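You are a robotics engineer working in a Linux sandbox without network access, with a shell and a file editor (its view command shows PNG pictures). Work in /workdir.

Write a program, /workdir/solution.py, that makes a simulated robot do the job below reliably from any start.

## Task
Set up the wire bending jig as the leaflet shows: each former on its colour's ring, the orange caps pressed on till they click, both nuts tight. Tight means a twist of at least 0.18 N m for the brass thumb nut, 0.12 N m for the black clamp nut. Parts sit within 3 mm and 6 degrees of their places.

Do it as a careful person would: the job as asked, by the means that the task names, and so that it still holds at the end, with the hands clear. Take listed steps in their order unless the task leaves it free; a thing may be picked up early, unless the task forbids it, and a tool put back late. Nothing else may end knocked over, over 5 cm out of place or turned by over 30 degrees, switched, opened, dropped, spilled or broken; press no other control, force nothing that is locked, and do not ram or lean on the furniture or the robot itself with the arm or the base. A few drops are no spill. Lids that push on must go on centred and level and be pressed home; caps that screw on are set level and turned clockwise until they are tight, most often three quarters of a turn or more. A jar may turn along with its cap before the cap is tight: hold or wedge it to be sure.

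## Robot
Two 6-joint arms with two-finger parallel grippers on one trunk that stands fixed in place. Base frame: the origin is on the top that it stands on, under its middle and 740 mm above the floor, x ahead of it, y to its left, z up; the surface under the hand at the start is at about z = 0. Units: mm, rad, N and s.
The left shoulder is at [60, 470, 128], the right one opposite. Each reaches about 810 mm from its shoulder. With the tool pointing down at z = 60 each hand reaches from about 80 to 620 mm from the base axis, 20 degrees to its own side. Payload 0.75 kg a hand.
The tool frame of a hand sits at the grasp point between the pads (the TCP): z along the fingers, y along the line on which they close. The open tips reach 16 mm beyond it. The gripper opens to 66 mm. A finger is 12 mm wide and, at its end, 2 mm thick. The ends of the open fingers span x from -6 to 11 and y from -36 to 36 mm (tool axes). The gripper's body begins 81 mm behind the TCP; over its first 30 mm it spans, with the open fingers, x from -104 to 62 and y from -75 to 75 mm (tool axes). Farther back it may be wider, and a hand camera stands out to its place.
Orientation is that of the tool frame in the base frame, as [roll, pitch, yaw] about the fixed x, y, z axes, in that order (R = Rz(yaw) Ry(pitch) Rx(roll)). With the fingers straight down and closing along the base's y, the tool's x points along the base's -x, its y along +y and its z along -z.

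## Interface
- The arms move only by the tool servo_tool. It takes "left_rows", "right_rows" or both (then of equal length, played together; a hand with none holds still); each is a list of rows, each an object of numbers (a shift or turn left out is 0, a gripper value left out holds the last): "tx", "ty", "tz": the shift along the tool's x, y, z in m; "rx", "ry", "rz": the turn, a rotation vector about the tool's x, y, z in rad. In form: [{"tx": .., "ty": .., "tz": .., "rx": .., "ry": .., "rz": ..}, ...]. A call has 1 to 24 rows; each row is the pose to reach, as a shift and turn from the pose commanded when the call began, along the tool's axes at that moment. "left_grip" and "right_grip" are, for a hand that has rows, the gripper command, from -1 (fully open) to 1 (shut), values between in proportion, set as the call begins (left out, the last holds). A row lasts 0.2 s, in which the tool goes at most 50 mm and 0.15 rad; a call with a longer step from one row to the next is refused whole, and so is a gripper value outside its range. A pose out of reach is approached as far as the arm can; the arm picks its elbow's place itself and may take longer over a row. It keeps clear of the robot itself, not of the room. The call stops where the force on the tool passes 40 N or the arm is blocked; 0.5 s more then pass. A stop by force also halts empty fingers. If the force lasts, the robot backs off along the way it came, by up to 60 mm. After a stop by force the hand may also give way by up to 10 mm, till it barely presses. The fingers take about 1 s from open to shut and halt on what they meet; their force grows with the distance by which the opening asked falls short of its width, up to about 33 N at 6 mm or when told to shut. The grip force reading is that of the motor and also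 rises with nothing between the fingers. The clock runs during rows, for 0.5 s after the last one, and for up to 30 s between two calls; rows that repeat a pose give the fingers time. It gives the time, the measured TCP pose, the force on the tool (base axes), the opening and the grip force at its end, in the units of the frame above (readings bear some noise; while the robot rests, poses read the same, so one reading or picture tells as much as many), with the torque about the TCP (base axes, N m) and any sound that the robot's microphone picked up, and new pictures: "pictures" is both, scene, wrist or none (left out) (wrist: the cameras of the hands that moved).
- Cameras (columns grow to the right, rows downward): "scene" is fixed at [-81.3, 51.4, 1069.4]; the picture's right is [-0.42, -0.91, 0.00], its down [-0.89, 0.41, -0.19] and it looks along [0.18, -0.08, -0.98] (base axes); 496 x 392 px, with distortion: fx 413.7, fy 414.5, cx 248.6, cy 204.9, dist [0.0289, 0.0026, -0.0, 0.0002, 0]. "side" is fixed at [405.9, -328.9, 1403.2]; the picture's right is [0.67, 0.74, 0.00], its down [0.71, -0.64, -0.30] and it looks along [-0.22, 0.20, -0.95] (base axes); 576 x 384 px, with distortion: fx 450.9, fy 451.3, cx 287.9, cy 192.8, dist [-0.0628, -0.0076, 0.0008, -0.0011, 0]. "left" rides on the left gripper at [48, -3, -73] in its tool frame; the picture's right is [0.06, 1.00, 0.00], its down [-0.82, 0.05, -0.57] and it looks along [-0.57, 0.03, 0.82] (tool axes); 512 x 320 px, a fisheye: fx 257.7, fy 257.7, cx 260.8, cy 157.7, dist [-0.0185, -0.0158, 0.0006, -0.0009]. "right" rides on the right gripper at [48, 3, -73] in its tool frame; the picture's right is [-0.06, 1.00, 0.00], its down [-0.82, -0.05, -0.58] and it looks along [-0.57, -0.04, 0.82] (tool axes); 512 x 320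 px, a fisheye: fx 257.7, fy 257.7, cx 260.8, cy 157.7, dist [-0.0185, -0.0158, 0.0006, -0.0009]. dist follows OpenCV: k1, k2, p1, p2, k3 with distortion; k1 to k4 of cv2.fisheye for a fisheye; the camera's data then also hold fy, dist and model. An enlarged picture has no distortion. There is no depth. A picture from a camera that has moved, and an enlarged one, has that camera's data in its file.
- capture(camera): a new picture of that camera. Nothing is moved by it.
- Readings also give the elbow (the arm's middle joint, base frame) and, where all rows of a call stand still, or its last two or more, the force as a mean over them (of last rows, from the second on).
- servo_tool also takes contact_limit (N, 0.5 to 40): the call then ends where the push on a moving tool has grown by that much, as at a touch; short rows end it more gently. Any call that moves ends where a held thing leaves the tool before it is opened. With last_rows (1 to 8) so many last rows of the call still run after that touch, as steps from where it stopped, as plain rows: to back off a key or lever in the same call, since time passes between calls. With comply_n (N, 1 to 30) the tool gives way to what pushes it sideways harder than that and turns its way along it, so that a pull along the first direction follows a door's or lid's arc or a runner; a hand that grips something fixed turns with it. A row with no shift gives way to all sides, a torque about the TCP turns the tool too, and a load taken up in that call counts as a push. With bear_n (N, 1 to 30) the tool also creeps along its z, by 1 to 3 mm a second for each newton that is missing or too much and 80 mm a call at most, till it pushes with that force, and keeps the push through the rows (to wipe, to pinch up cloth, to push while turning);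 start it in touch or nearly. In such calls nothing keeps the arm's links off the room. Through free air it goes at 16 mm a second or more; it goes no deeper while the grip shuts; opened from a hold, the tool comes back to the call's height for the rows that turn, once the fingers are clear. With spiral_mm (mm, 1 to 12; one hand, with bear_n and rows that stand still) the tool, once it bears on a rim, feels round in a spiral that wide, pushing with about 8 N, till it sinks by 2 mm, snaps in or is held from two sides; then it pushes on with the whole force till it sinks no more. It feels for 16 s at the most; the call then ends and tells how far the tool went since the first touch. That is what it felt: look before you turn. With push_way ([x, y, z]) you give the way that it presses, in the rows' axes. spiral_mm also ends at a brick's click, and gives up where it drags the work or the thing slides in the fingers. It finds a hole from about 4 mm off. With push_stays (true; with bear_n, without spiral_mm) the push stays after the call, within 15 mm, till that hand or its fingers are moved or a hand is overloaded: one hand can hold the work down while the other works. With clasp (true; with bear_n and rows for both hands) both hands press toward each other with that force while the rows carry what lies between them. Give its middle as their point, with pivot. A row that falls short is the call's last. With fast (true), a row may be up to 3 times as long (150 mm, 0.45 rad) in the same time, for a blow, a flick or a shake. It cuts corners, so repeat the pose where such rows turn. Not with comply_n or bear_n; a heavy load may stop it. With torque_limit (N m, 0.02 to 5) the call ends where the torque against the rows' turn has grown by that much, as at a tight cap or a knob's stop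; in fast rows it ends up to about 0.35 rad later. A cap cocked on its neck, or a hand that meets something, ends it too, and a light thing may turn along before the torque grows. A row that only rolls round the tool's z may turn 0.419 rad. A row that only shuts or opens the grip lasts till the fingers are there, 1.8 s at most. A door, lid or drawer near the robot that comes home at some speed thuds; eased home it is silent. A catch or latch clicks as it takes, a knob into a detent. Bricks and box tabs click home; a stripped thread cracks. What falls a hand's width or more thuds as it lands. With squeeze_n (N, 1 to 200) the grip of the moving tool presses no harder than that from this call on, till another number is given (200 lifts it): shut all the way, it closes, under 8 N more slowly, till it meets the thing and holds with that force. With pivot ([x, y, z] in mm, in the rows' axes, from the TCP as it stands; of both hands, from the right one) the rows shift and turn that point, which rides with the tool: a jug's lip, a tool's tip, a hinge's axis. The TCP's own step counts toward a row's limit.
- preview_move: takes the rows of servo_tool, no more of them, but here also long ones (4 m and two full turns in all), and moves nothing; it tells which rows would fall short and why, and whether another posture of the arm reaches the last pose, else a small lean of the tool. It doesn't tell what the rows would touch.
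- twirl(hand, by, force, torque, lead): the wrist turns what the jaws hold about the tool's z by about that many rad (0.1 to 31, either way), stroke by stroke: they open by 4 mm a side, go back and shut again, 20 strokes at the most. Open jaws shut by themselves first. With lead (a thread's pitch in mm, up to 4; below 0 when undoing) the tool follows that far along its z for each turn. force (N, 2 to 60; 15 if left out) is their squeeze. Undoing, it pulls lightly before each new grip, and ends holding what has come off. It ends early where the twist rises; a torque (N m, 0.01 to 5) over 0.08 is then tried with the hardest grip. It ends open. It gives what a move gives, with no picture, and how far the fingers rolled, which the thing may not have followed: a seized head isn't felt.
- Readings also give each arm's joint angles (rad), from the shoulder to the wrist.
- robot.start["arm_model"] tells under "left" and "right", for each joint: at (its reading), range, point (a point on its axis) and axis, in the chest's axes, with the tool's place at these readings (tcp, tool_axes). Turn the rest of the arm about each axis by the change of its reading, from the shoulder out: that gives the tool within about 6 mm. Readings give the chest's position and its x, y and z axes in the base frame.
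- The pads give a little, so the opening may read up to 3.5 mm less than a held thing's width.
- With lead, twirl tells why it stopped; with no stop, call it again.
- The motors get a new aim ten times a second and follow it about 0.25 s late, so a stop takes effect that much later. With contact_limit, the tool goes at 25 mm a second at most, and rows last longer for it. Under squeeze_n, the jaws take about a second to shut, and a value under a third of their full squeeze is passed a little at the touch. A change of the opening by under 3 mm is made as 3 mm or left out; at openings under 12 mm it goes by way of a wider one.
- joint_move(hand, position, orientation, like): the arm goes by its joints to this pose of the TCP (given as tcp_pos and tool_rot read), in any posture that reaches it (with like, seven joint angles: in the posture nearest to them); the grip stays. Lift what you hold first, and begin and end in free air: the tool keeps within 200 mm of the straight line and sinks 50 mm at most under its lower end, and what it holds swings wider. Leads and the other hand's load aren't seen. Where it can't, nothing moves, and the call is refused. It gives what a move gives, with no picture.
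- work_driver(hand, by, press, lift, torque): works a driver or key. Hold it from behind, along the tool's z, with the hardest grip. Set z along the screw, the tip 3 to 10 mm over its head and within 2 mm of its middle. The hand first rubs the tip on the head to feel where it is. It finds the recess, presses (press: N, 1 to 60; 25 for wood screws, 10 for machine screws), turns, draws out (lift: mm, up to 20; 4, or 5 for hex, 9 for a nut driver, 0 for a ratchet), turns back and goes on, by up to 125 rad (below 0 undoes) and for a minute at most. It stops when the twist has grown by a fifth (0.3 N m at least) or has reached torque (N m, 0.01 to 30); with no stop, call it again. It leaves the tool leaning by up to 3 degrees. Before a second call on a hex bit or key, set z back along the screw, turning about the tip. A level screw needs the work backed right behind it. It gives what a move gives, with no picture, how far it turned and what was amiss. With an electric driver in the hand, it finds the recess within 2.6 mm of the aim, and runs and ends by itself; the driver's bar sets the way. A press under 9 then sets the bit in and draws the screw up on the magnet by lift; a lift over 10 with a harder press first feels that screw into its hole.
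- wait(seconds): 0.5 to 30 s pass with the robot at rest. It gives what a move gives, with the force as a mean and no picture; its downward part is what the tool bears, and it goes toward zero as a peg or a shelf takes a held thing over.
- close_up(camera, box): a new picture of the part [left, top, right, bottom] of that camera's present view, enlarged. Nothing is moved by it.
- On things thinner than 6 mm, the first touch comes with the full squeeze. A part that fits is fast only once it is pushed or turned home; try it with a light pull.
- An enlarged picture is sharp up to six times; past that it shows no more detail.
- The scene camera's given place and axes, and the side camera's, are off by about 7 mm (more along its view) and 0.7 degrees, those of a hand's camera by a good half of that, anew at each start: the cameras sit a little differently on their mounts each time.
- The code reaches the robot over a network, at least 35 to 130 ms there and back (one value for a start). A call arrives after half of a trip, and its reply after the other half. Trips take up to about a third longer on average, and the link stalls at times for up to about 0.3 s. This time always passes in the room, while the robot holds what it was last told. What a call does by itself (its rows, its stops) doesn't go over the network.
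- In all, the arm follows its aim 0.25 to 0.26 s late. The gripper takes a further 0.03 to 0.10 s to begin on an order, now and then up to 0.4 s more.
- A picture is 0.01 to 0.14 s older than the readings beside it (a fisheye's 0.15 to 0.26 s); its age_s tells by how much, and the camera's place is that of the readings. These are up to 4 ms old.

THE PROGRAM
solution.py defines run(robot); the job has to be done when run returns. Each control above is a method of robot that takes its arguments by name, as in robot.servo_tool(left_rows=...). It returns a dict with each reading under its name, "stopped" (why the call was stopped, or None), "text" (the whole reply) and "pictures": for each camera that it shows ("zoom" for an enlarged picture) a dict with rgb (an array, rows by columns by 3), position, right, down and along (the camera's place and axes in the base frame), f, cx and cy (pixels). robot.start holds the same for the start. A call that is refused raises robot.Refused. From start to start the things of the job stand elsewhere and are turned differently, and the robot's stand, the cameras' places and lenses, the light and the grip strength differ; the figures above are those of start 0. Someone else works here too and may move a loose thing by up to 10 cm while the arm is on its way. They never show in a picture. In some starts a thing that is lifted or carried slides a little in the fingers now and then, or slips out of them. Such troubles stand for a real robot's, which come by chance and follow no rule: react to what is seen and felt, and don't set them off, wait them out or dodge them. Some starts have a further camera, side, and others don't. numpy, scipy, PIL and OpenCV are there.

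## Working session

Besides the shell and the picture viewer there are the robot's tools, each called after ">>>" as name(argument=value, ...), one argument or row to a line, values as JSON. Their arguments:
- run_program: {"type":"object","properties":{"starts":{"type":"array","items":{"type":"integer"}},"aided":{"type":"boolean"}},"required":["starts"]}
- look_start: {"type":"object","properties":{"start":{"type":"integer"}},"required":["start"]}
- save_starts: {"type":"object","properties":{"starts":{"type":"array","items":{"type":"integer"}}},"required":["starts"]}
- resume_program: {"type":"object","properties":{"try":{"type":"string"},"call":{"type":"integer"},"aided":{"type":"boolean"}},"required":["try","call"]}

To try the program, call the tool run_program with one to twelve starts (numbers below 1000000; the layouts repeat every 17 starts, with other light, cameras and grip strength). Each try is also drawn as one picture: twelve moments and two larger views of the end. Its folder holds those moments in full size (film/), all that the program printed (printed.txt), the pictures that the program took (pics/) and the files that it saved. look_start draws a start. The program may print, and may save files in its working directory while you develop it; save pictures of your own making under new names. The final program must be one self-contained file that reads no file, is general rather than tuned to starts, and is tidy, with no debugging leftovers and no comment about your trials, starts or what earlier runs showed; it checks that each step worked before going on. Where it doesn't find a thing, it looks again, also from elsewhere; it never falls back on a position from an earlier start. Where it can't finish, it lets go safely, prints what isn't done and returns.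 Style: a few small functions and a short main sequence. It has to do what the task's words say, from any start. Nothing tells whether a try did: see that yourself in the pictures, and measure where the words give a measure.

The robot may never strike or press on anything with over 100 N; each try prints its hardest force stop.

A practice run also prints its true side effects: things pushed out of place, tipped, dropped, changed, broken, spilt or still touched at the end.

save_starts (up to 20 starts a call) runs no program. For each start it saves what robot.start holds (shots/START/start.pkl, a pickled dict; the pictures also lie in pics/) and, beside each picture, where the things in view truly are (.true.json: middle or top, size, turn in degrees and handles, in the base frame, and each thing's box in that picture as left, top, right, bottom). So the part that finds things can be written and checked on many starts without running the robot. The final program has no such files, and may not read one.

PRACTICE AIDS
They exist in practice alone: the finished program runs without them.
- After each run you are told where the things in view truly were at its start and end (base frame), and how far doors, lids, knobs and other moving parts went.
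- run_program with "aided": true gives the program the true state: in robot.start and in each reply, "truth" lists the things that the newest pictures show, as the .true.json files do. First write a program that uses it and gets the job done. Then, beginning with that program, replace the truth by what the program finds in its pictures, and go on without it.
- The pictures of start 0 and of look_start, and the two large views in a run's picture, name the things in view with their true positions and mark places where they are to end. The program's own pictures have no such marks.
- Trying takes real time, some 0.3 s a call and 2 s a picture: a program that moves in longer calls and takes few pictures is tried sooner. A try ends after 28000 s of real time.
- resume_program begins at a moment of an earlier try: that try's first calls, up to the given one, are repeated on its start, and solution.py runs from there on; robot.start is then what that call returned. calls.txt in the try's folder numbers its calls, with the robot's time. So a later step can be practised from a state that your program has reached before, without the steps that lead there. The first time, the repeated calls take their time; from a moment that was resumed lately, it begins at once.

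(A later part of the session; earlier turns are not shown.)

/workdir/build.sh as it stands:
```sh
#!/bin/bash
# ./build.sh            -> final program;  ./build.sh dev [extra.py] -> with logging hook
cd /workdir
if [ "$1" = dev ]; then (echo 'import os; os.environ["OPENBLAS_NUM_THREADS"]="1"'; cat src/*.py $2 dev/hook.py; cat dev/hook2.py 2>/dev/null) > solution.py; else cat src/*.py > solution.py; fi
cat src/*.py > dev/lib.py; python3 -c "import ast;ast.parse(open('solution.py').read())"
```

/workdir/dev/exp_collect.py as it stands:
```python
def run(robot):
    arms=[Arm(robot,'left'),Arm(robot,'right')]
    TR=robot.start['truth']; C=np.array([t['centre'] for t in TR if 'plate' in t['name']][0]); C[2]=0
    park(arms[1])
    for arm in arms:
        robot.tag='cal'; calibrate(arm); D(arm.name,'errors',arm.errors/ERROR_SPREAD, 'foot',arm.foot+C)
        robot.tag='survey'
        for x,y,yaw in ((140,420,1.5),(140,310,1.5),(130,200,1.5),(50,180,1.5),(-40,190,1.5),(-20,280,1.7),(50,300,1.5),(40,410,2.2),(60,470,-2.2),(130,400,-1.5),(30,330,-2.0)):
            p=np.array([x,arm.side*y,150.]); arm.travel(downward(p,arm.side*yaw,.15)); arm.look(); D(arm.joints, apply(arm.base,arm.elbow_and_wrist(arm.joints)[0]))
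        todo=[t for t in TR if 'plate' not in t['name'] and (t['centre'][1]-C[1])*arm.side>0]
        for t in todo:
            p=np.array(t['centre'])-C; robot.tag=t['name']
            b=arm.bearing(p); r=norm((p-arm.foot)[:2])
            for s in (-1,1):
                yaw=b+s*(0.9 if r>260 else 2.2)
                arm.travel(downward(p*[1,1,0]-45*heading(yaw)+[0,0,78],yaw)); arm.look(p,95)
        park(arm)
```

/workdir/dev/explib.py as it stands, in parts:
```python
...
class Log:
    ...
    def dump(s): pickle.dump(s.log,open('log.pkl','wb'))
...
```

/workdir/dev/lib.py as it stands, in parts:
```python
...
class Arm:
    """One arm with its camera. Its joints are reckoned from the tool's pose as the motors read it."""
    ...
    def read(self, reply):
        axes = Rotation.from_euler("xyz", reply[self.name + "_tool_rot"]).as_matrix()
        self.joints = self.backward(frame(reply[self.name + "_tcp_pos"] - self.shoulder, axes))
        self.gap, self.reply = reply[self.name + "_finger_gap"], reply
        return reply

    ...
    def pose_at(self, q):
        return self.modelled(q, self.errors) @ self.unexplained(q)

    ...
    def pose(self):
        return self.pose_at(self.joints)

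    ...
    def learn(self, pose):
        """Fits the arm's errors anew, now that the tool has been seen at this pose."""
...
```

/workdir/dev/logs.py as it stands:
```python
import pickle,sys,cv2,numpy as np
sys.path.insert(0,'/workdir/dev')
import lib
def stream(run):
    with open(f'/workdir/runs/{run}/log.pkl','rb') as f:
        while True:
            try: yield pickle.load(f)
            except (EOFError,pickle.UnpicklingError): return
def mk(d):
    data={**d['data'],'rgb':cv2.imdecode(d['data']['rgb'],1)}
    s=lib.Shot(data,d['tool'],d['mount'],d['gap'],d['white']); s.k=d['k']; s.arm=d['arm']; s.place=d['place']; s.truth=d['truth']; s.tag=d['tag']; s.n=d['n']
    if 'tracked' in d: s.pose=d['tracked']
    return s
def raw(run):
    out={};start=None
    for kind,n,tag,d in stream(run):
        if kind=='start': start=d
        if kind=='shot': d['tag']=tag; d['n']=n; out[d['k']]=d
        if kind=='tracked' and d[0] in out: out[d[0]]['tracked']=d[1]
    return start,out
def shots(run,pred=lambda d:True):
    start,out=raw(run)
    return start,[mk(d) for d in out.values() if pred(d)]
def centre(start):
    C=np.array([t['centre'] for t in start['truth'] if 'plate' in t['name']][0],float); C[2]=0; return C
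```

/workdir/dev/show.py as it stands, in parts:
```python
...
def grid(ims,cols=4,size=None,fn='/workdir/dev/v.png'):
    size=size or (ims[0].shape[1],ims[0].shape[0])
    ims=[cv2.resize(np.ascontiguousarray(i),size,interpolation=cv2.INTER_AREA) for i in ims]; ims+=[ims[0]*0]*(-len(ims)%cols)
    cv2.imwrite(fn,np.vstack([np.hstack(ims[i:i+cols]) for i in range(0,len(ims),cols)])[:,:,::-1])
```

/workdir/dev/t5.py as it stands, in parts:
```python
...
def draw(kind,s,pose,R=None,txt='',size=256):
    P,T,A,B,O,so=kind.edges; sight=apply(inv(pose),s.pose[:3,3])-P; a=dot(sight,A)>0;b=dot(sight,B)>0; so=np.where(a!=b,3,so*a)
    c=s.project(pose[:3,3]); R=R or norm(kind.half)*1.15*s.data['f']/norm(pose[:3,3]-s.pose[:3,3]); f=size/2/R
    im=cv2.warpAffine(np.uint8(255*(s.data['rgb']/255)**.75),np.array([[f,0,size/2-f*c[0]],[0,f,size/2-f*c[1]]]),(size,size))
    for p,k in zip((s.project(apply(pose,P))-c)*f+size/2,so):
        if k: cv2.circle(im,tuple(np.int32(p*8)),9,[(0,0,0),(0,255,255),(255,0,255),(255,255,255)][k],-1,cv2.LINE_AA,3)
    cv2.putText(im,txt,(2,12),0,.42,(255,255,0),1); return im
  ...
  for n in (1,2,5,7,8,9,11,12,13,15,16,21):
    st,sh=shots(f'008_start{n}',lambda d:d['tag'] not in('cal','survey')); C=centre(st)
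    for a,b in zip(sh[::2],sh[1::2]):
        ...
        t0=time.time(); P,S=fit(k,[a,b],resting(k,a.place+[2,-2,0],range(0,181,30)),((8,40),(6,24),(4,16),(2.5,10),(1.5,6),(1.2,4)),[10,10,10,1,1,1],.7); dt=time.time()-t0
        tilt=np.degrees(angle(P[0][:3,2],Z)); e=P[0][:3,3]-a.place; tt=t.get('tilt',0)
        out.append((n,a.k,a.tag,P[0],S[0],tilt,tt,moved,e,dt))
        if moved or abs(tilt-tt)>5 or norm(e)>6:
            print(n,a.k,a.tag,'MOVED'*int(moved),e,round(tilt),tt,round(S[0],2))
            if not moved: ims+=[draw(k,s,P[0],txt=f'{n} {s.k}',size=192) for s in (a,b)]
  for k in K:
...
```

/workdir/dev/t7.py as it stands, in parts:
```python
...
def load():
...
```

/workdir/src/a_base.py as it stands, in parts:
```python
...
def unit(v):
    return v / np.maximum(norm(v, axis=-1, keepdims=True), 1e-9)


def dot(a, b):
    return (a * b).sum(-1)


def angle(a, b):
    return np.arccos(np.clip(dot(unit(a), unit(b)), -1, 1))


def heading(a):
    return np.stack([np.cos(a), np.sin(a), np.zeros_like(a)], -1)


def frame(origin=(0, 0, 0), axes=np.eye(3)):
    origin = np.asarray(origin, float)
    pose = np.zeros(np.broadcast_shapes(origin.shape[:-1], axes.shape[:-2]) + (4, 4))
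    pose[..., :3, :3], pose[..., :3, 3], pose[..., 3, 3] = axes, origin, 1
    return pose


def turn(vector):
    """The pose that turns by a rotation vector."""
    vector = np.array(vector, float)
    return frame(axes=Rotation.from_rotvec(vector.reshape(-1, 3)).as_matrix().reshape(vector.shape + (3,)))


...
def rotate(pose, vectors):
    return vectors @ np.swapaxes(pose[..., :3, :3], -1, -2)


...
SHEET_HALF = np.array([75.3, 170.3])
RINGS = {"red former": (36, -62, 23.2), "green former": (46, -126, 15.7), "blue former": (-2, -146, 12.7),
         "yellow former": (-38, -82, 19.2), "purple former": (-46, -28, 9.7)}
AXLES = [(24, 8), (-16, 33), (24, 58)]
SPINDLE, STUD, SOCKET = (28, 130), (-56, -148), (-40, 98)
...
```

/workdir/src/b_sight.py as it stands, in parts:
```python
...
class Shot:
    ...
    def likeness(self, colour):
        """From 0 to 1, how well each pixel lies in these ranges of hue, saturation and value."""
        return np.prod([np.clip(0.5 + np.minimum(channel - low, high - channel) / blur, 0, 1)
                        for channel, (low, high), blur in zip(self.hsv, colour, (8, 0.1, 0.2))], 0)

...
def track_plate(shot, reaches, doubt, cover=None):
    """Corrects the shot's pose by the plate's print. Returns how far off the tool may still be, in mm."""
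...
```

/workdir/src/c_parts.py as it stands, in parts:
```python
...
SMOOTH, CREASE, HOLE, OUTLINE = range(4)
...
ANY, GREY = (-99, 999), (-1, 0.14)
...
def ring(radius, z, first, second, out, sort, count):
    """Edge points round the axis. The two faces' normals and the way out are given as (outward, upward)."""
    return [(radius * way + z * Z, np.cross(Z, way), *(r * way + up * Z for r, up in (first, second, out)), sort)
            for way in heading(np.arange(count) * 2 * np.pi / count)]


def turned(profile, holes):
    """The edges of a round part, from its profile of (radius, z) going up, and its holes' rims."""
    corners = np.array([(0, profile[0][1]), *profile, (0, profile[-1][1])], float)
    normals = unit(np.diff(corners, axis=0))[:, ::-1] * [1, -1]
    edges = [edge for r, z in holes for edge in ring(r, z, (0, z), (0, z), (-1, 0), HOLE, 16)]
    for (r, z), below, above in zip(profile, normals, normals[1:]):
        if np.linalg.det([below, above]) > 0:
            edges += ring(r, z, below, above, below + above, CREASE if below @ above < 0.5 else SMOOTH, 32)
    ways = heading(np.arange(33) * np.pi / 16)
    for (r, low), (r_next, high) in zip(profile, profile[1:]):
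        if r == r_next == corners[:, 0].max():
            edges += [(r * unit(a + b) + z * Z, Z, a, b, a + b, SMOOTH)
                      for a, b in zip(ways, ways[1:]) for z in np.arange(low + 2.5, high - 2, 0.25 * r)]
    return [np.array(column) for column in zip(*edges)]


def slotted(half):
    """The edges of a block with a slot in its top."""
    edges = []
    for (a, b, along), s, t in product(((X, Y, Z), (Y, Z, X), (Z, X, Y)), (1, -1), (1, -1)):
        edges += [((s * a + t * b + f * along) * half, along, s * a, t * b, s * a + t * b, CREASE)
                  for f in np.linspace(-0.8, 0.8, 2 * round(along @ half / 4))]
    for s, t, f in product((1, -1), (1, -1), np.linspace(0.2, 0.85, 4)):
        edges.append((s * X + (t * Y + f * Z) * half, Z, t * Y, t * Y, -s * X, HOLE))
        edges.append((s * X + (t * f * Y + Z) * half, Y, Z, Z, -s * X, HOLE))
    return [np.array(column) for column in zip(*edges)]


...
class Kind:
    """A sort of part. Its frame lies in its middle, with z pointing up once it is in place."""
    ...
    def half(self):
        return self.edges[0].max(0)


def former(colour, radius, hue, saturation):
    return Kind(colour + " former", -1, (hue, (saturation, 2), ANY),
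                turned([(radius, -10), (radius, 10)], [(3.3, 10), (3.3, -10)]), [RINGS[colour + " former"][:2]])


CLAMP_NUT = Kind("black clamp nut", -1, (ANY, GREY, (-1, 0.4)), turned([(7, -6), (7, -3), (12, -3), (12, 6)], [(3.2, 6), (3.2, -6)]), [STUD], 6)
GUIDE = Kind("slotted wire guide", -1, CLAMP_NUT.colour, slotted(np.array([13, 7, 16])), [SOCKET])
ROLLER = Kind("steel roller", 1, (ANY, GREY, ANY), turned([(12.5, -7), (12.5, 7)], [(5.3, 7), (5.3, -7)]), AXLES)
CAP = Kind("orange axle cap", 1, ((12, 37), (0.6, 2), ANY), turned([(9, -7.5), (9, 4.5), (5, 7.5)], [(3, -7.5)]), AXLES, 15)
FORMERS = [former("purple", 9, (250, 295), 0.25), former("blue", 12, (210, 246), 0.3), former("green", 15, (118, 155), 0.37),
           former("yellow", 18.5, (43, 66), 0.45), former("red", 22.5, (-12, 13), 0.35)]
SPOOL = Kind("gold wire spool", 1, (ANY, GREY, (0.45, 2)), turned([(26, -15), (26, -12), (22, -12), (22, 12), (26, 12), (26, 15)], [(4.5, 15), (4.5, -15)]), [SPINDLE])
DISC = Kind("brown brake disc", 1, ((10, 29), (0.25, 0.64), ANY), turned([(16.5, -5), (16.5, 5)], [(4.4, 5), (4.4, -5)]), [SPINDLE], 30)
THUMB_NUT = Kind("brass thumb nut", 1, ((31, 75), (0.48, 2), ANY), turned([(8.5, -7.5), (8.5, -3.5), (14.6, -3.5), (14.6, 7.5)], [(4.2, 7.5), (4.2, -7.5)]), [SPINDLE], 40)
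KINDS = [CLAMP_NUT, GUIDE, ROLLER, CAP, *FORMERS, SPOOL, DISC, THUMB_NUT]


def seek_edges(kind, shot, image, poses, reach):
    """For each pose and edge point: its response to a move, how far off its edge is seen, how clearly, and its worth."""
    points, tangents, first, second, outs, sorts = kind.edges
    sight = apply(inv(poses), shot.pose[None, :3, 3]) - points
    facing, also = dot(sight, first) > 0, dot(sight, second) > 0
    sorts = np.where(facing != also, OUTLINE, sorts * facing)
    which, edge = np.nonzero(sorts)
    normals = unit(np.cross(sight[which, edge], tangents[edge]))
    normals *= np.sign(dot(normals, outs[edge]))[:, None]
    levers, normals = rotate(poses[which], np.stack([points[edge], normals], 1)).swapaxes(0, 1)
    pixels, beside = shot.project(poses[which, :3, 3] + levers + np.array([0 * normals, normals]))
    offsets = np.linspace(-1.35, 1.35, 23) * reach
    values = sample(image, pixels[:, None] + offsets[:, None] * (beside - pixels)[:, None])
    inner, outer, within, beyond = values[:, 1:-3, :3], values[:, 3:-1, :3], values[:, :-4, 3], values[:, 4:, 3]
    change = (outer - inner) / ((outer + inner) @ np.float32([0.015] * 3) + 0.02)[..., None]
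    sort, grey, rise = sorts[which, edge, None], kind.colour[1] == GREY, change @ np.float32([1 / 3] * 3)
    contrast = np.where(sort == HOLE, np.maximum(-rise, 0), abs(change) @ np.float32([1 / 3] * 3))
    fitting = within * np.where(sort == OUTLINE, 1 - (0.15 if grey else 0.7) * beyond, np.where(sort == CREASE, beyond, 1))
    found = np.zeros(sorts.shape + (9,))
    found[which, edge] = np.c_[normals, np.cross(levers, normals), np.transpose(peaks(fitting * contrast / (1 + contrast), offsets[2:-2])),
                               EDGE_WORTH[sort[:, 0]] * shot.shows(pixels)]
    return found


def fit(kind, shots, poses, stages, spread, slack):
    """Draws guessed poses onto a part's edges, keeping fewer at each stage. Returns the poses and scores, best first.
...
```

View /workdir/dev/v.png

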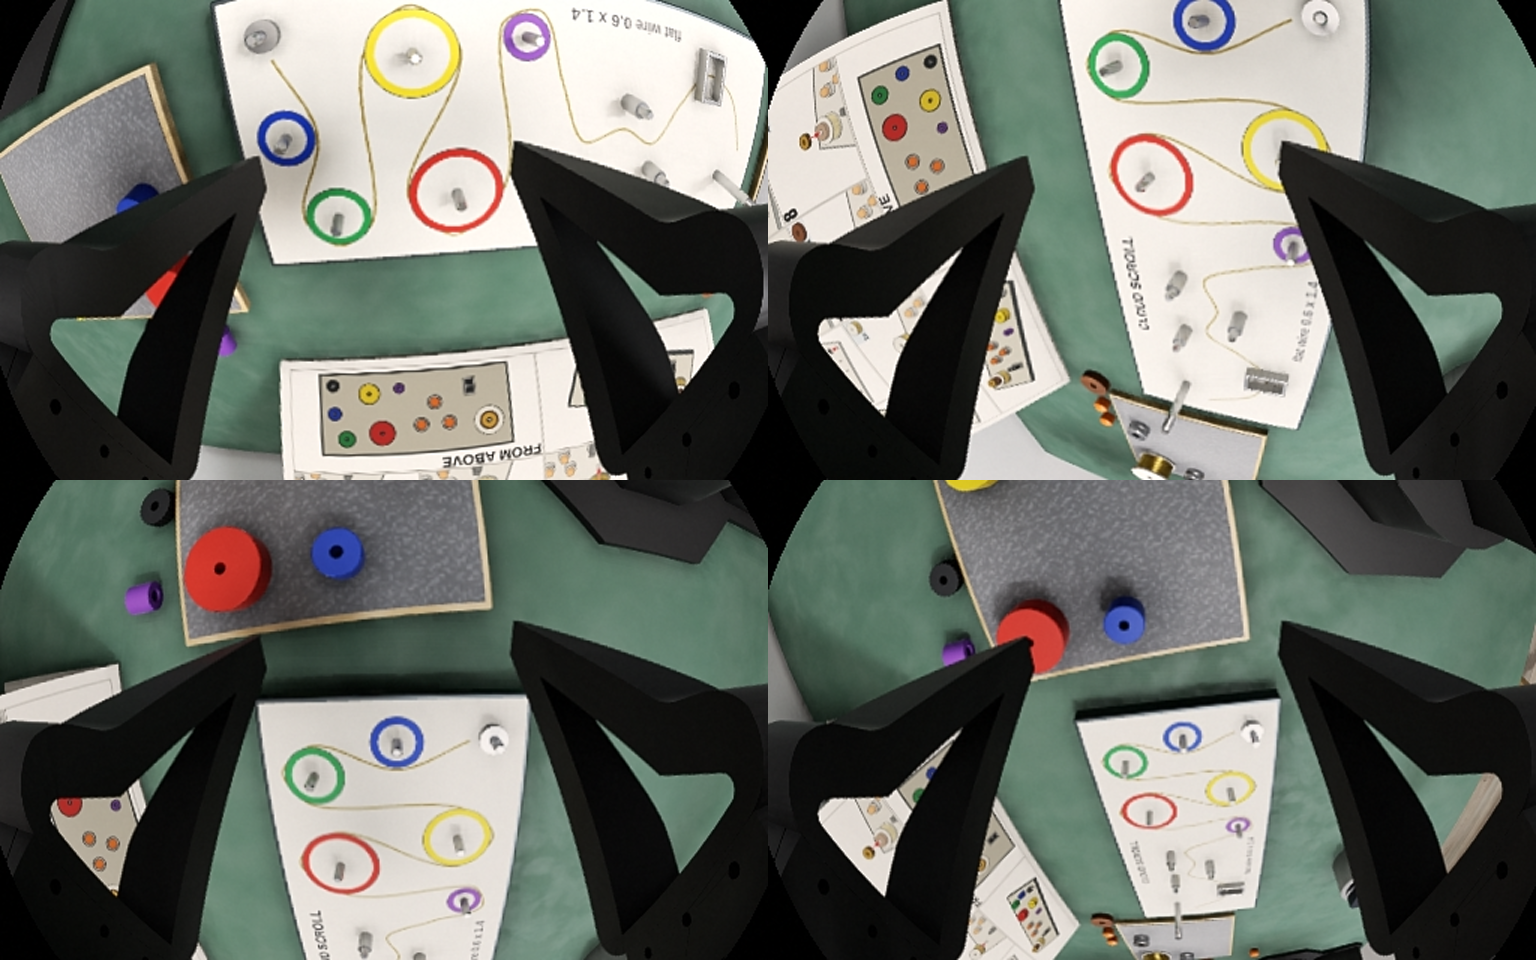

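```bash
cd /workdir && python3 - <<'E'
s=open('src/c_parts.py').read()
s=s.replace("def turned(profile, holes):","def turned(profile, holes, bevel=0.0):")
s=s.replace("""    for (r, z), below, above in zip(profile, normals, normals[1:]):
        if np.linalg.det([below, above]) > 0:
            edges += ring(r, z, below, above, below + above, CREASE if below @ above < 0.5 else SMOOTH, 32)
""","""    for corner, below, above in zip(profile, normals, normals[1:]):
        if np.linalg.det([below, above]) > 0:
            out = below + above
            edges += ring(*(corner - bevel * out), below, above, out, CREASE if below @ above < 0.3 else SMOOTH, 32)
""")
s=s.replace("def slotted(half):","def slotted(half, bevel=0.3):").replace("((s * a + t * b + f * along) * half, along","((s * a + t * b + f * along) * (half - bevel), along")
s=s.replace("for z in np.arange(low + 2.5, high - 2, 0.25 * r)]","for z in np.linspace(low + 2, high - 2, 5)]")
open('src/c_parts.py','w').write(s)
E
./build.sh dev dev/exp_collect.py; cd dev; cat > mkset.py <<'E'
from logs import *; from lib import *; import os
class R: start=pickle.load(open('../shots/0/start.pkl','rb'))
os.makedirs('set',exist_ok=True)
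for n in (1,2,5,7,8,9,11,12,13,15,16,21):
    run=f'008_start{n}'; st,rw=raw(run); C=centre(st); rep={k:d[2] for kind,k,tag,d in stream(run) if kind=='call'}; arms={}
    for nm in ('left','right'):
        a=Arm(R,nm); a.base=frame(a.shoulder-C)
        def q(d):
            k=d['n']
            while nm+'_tcp_pos' not in rep[k]: k-=1
            a.read(rep[k]); return a.joints
        mine=[d for d in rw.values() if d['arm']==nm]; a.mount=mine[-1]['mount']
        for d in [d for d in mine if 'tracked' in d][-9:]:
            s=mk(d); track_plate(s,(3,2,2),10); q(d); a.learn(s.pose@inv(a.mount))
        for d in mine:
            if d['tag']!='cal': d['tool']=a.pose_at(q(d))
        a.robot=None; a.reply=None; arms[nm]=a.__dict__
    pickle.dump((st,rw,arms),open(f'set/{n}.pkl','wb'))
E
python3 mkset.py; cat >> logs.py <<'E'
SET=(1,2,5,7,8,9,11,12,13,15,16,21)
def sset(n,pred=lambda d:True):
    st,rw,arms=pickle.load(open(f'/workdir/dev/set/{n}.pkl','rb')); st['arms']=arms
    return st,[mk(d) for d in rw.values() if pred(d)]
E
cat > t8.py <<'E'
from logs import *; from lib import *; from show import grid; from t5 import draw,K
np.set_printoptions(precision=2,suppress=True,linewidth=200)
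cyl=lambda r,h,o,b:turned([(r,-h),(r,h)],[(o,h),(o,-h)],b)
M={**{k.name:(cyl,[k.half[0],10,3.3,.3]) for k in FORMERS},ROLLER.name:(cyl,[12.5,7,5.3,.3]),DISC.name:(cyl,[16.5,5,4.4,0]),
 CAP.name:(lambda r,h,z,t,o,b:turned([(r,-h),(r,z),(t,h)],[(o,-h)],b),[9,7.5,4,5,3,.2]),
 SPOOL.name:(lambda r,h,f,o,b:turned([(r,-h),(r,-f),(22,-f),(22,f),(r,f),(r,h)],[(o,h),(o,-h)],b),[26,15,12,4.5,0]),
 THUMB_NUT.name:(lambda r,h,z,c,o:turned([(c,-h),(c,z),(r,z),(r,h)],[(o,h),(o,-h)]),[14.6,7.5,-3.5,8.5,4.2]),
 GUIDE.name:(lambda x,y,z,b:slotted(np.array([x,y,z]),b),[13,7,16,.3])}
fits=pickle.load(open('fits.pkl','rb'))
for name,(f,p0) in M.items():
    if len(sys.argv)>1 and sys.argv[1] not in name: continue
    k=K[name]; p=np.array(p0,float); pairs=[]
    for n in SET:
        st,sh=sset(n,lambda d:d['tag']==name)
        for a,b in list(zip(sh[::2],sh[1::2]))[:2]:
            x=[x for x in fits if x[0]==n and x[1]==a.k][0]
            if not x[7]: pairs.append([a,b,frame(a.place,x[3][:3,:3]) if x[6] or k is GUIDE else frame(a.place),x[6]])
    for it in range(3):
        k.edges=f(*p); H=np.eye(len(p))*1; g=H@(p0-p); SC=[]
        dP=np.array([(f(*(p+1e-4*e))[0]-k.edges[0])/1e-4 for e in np.eye(len(p))])
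        for pr in pairs:
            a,b,P,tt=pr; rs=.3 if tt or k is GUIDE else .005
            P,S=fit(k,[a,b],P[None],((4,1),(2.5,1),(1.5,1),(1.2,1),(1,1)),[10,10,10,rs,rs,.3],.7); pr[2]=P[0]; SC.append(S[0]); rows=[]
            for i,s in enumerate((a,b)):
                Q,_=fit(k,[s],P,((1.5,1),(1,1)),[1e-3]*6,.3); d=(Q-P)[0,:3,3]
                F=seek_edges(k,s,np.dstack([s.smooth,s.likeness(k.colour)*s.clear]),Q,.9)[0]
                w=F[:,7]*F[:,8]/.15/(1+(F[:,6]/.4)**2)
                rows.append(w[:,None]*np.c_[dot(rotate(Q[0],dP),F[:,:3]).T,F[:,:6],F[:,:3]*(i-.5),F[:,6]+F[:,:3]@d])
            A=np.vstack(rows); N=A.T@A; m=len(p); N[m:-1,m:-1]+=np.diag(np.array([2,2,1.5,rs,rs,.3,1,1,1.])**-2)
            Sx=N[:m]-N[:m,m:-1]@np.linalg.solve(N[m:-1,m:-1],N[m:-1]); H+=Sx[:,:m]; g+=Sx[:,-1]
        p+=np.linalg.solve(H,g)
    print(f'{name:20}',p,np.sqrt(np.diag(inv(H))),np.percentile(SC,[0,50,100]),np.mean([pr[2][:3,3]-pr[0].place for pr in pairs],0))
    if k is CAP: grid([draw(k,s,pr[2]) for pr in pairs[:6]+pairs[-2:] for s in pr[:2]],6)
E
OPENBLAS_NUM_THREADS=1 python3 t8.py
```

```text
purple former        [9.41 9.86 3.2  0.17] [0.04 0.05 0.02 0.03] [0.22 0.4  0.45] [-1.4   1.35 -0.03]
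blue former          [12.45  9.91  3.21  0.19] [0.04 0.06 0.02 0.03] [0.4  0.45 0.48] [-1.08  1.05  0.31]
green former         [15.5   9.86  3.24  0.23] [0.04 0.05 0.02 0.03] [0.28 0.39 0.42] [-1.65  1.67 -0.21]
yellow former        [18.98  9.85  3.21  0.23] [0.04 0.06 0.02 0.03] [0.47 0.51 0.56] [-1.61  1.38  0.65]
red former           [22.93  9.96  3.23  0.26] [0.05 0.05 0.02 0.03] [0.44 0.48 0.51] [-1.43  0.82 -0.06]
steel roller         [12.46  5.12  5.23 -0.03] [0.03 0.05 0.01 0.02] [0.27 0.39 0.5 ] [-0.43  0.34  1.47]
brown brake disc     [16.74  4.83  4.44 -0.01] [0.05 0.06 0.02 0.04] [0.26 0.46 0.52] [-0.48  0.5   1.03]
orange axle cap      [ 8.76  7.12  3.81  4.43  3.17 -0.  ] [0.03 0.1  0.15 0.4  0.04 0.03] [0.24 0.38 0.49] [-0.55  0.02 -0.18]
gold wire spool      [26.63 13.89 12.84  4.3  -0.05] [0.08 0.08 0.1  0.03 0.05] [0.27 0.42 0.46] [-0.98  0.73  2.73]
brass thumb nut      [14.58  7.78 -2.98  8.48  4.14] [0.03 0.08 0.1  0.13 0.02] [0.27 0.35 0.38] [-0.19  0.49 -0.32]
slotted wire guide   [12.88  7.   15.84  0.27] [0.08 0.06 0.08 0.06] [0.15 0.33 0.48] [-1.19  1.19  0.01]
```

View /workdir/dev/v.png

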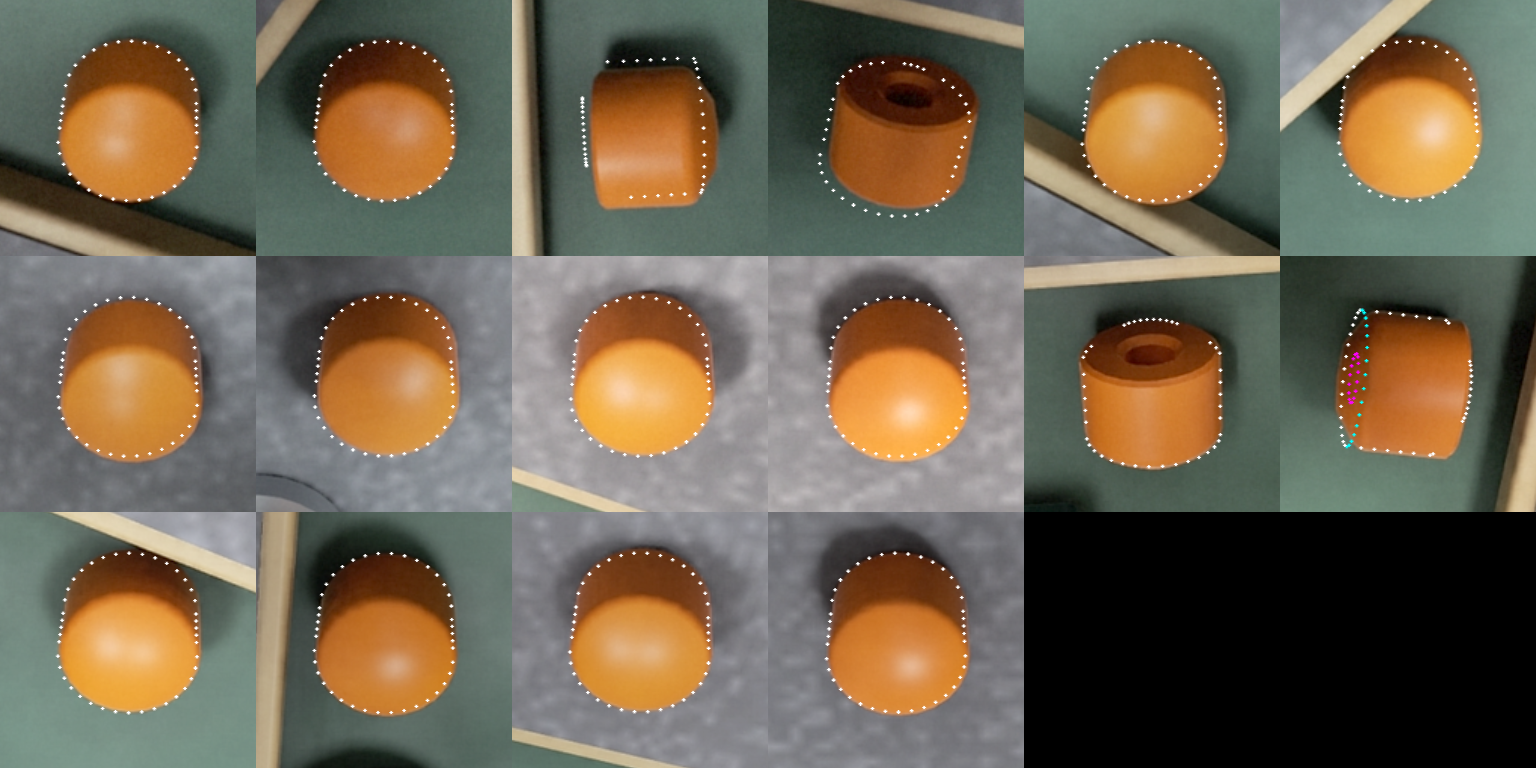

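```bash
cd /workdir && python3 - <<'E'
s=open('src/c_parts.py').read()
a=s.index('def turned'); b=s.index('def slotted')
s=s[:a]+'''def turned(profile, holes, bevel, groove=0.0):
    """The edges of a round part, from its profile going up and its holes' rims, all as (radius, z)."""
    corners = np.array([(0, profile[0][1]), *profile, (0, profile[-1][1])], float)
    normals = unit(np.diff(corners, axis=0))[:, ::-1] * [1, -1]
    edges = [edge for r, z in holes for edge in ring(r, z, (0, z), (0, z), (-1, 0), HOLE, 16)]
    for corner, below, above in zip(profile, normals, normals[1:]):
        edges += ring(*(corner - bevel * (1 - below @ above) * (below + above)), below, above, below + above, CREASE, 32)
    radius, ways = corners[:, 0].max(), heading(np.arange(33) * np.pi / 16)
    low, high = corners[corners[:, 0] == radius, 1]
    edges += [(radius * unit(a + b) + z * Z, Z, a, b, a + b, SMOOTH)
              for a, b in zip(ways, ways[1:]) for z in np.linspace(low + 1.5, high - 1.5, 6) if abs(z) >= groove]
    for z in (groove, -groove) if groove else ():
        edges += ring(radius, z, (1, 0), (1, 0), (0, -z), OUTLINE, 20)
    return [np.array(column) for column in zip(*edges)]


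'''+s[b:]
a=s.index('def former'); b=s.index('KINDS =')
s=s[:a]+'''def former(colour, radius, hue, saturation):
    return Kind(colour + " former", -1, (hue, (saturation, 2), ANY),
                turned([(radius, -10), (radius, 10)], [(3.2, 10), (4.9, -10)], 0.3), [RINGS[colour][:2]])


CLAMP_NUT = Kind("black clamp nut", -1, (ANY, GREY, (-1, 0.4)),
                 turned([(7, -6), (12, -3), (12, 6)], [(3.15, 6), (3.15, -6)], 0), [STUD], 6)
GUIDE = Kind("slotted wire guide", -1, CLAMP_NUT.colour, slotted(np.array([13, 7, 16])), [SOCKET])
ROLLER = Kind("steel roller", 1, (ANY, GREY, ANY),
              turned([(13, -7), (13, 7)], [(5.3, 7), (5.3, -7)], 0.3, 2.5), AXLES)
CAP = Kind("orange axle cap", 1, ((10, 39), (0.55, 2), ANY),
           turned([(9, -7.5), (9, 3.7), (4.5, 7.5)], [(4.2, -7.5)], 0.3), AXLES, 15)
FORMERS = [former("purple", 9.5, (250, 295), 0.25), former("blue", 12.5, (210, 246), 0.3),
           former("green", 15.5, (118, 155), 0.37), former("yellow", 19, (43, 66), 0.45), former("red", 23, (-12, 13), 0.35)]
SPOOL = Kind("gold wire spool", 1, (ANY, GREY, (0.25, 2)),
             turned([(27, -15), (27, 15)], [(4.35, 15), (4.35, -15)], 0, 13), [SPINDLE])
DISC = Kind("brown brake disc", 1, ((8, 29), (0.22, 0.66), ANY),
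            turned([(17, -5), (17, 5)], [(4.5, 5), (4.5, -5)], 0), [SPINDLE], 30)
THUMB_NUT = Kind("brass thumb nut", 1, ((31, 75), (0.48, 2), ANY),
                 turned([(8.5, -8), (14.6, -3), (14.6, 8)], [(4.15, 8), (4.15, -8)], 0), [SPINDLE], 40)
'''+s[b:]
s=s.replace("""    sort, grey, rise = sorts[which, edge, None], kind.colour[1] == GREY, change @ np.float32([1 / 3] * 3)
    contrast = np.where(sort == HOLE, np.maximum(-rise, 0), abs(change) @ np.float32([1 / 3] * 3))
""","""    sort, grey = sorts[which, edge, None], kind.colour[1] == GREY
    contrast = abs(change) @ np.float32([1 / 3] * 3)
""")
open('src/c_parts.py','w').write(s)
s=open('src/a_base.py').read()
s=s.replace(' former":','":'); open('src/a_base.py','w').write(s)
s=open('dev/t8.py').read()
a=s.index('cyl='); b=s.index(' GUIDE.name')
s=s[:a]+'''cyl=lambda r,h,o,b,g=0:turned([(r,-h),(r,h)],[(o,h),(o,-h)],b,g)
M={FORMERS[0].name:(lambda r,h,o,c,b:turned([(r,-h),(r,h)],[(o,h),(c,-h)],b),[9.5,10,3.2,4.9,.3]),ROLLER.name:(cyl,[13,7,5.3,.3,2.5]),
 CAP.name:(lambda r,h,z,t,o,b:turned([(r,-h),(r,z),(t,h)],[(o,-h)],b),[9,7.5,3.7,4.5,4.2,.3]),
 SPOOL.name:(cyl,[27,15,4.35,0,13]),
 THUMB_NUT.name:(lambda r,h,z,c,o:turned([(c,-h),(r,z),(r,h)],[(o,h),(o,-h)],0),[14.6,8,-3,8.5,4.2]),
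'''+s[b:]
s=s.replace("if k is CAP:","if k is ROLLER:")
open('dev/t8.py','w').write(s)
s=open('dev/t5.py').read()
s=s.replace("shots(f'008_start{n}',","sset(n,").replace("        tilt=np.degrees","        if k in (ROLLER,SPOOL,DISC) and P[0][2,2]<0: P[0]=P[0]@turn(np.pi*X)\n        alt=max([0]+[s for p,s in zip(P,S) if angle(p[:3,2],P[0][:3,2])>1]); tilt=np.degrees")
s=s.replace("or norm(e)>6:","or norm(e)>6 or tt>60:").replace("round(S[0],2))","round(S[0],2),round(alt,2))").replace("if not moved: ims","if not moved and abs(tilt-tt)>5: ims")
open('dev/t5.py','w').write(s)
E
./build.sh dev dev/exp_collect.py; cd dev; export OPENBLAS_NUM_THREADS=1; python3 t5.py; cp v.png v2.png; python3 t8.py
```

```text
1 23 gold wire spool MOVED [-1.3 -5.3  5. ] 45 0 0.07 0.07
1 31 steel roller  [ 0.9 -0.1 -0.6] 9 0 0.24 0.23
1 37 orange axle cap  [ 0.  -0.1 -0. ] 88 90 0.36 0
2 71 purple former  [-0.7  2.5 -1.3] 88 90 0.3 0.27
2 73 slotted wire guide  [-0.7  1.  -0.9] 180 0 0.32 0
5 29 steel roller  [ 0.4 -1.8  0.9] 39 0 0.21 0.21
5 37 orange axle cap  [ 0.4  0.2 -0.1] 85 86 0.42 0.29
5 71 purple former  [-0.5  0.5  1.2] 88 90 0.36 0
7 35 orange axle cap MOVED [ 2.  -2.  -6.5] 0 0 0.0 0
7 39 orange axle cap  [-0.1 -0.3 -3.4] 179 0 0.33 0.31
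8 35 orange axle cap  [-0.6 -0.1 -2.7] 179 0 0.32 0.32
8 73 slotted wire guide  [-1.7  1.5 -0.7] 90 90 0.37 0
9 35 orange axle cap  [-1.2 -0.3 -0.3] 90 90 0.38 0
9 71 purple former  [-1.7  0.8 -0.6] 88 90 0.36 0
9 73 slotted wire guide  [-1.4  1.7 -1. ] 90 90 0.39 0
11 37 orange axle cap  [-1.1 -0.5 -0.3] 90 90 0.36 0
11 73 slotted wire guide  [1.  3.5 2.9] 102 90 0.25 0.21
12 31 steel roller  [ 0.5 -1.  -0.5] 10 0 0.24 0.22
12 35 orange axle cap  [-0.2  0.6  3.5] 1 180 0.42 0
13 23 gold wire spool MOVED [ 3.5 -2.6 30. ] 50 0 0.09 0.03
13 29 steel roller  [ 1.   0.6 -0.4] 6 0 0.33 0.31
13 39 orange axle cap  [0.2 1.1 3.8] 1 180 0.43 0
15 27 steel roller  [ 2.7 -1.5 -2. ] 75 0 0.16 0.15
15 29 steel roller MOVED [10.7 -4.7  0.2] 59 0 0.04 0.04
15 73 slotted wire guide  [-1.   1.2 -1.1] 179 0 0.37 0
16 29 steel roller  [ 1.4 -1.7 -0.2] 17 0 0.2 0.16
16 35 orange axle cap  [-0.1 -0.7  3. ] 0 180 0.36 0
16 37 orange axle cap  [0.4 0.4 3.3] 1 180 0.43 0
16 73 slotted wire guide  [-1.   0.1  0.4] 180 0 0.48 0
21 39 orange axle cap  [-0.5  1.8  2.4] 1 180 0.44 0
21 73 slotted wire guide  [-0.5  1.1 -0.4] 91 90 0.4 0
slotted wire guide   [25.  37.8 48.3] tilt err [  0.7 179.6] [-1.1  1.4 -0.4] [0.8 1.1 1.2] 0.21
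steel roller         [15.7 35.8 46.1] tilt err [1.2 9.7] [-0.  -0.  -0.4] [0.8 0.9 0.8] 0.12
orange axle cap      [32.3 36.3 43.7] tilt err [  1.1 179. ] [-0.4  0.1  0.4] [0.6 0.6 1.5] 0.12
purple former        [30.3 45.8 51.5] tilt err [0.7 2.1] [-1.4  1.3 -0.2] [0.6 0.8 0.8] 0.11
blue former          [46.1 50.7 52.9] tilt err [0.5 0.9] [-1.   1.   0.1] [0.4 0.9 0.5] 0.12
green former         [33.1 43.6 47.6] tilt err [0.8 1.3] [-1.6  1.6 -0.4] [0.6 0.7 1. ] 0.12
yellow former        [54. 58. 65.] tilt err [0.4 0.8] [-1.5  1.4 -0. ] [0.9 0.5 0.4] 0.11
red former           [49.1 53.7 56.4] tilt err [0.3 0.4] [-1.3  0.9 -0.5] [0.5 0.5 0.4] 0.12
gold wire spool      [46.5 56.5 61.4] tilt err [0.4 0.9] [-0.1  0.5 -0.1] [0.7 0.4 0.9] 0.12
brown brake disc     [31.6 48.8 56.8] tilt err [0.3 0.6] [-0.1  0.2 -0.3] [0.4 0.4 0.9] 0.11
brass thumb nut      [32.4 47.7 53.2] tilt err [0.5 1.1] [-0.1  0.4 -0.8] [0.4 0.6 0.8] 0.13
purple former        [9.47 9.93 3.21 4.74 0.2 ] [0.03 0.05 0.02 0.17 0.03] [0.26 0.41 0.46] [-1.36  1.36 -0.33]
steel roller         [12.72  7.17  5.22  0.18  2.02] [0.02 0.04 0.01 0.02 0.04] [0.29 0.37 0.45] [-0.48  0.32  0.08]
orange axle cap      [8.82 7.38 4.14 4.27 4.05 0.13] [0.03 0.06 0.11 0.12 0.14 0.04] [0.3  0.34 0.39] [-0.5  -0.01  0.3 ]
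gold wire spool      [26.93 14.87  4.46 -0.01 12.27] [0.06 0.06 0.02 0.02 0.08] [0.44 0.58 0.62] [-0.2   0.52  0.25]
brass thumb nut      [14.6   7.62 -3.03  9.12  4.14] [0.03 0.14 0.17 0.49 0.02] [0.29 0.42 0.46] [-0.17  0.47 -0.26]
slotted wire guide   [12.79  6.91 15.76  0.19] [0.07 0.06 0.08 0.06] [0.21 0.34 0.44] [-1.05  1.37 -0.29]
```

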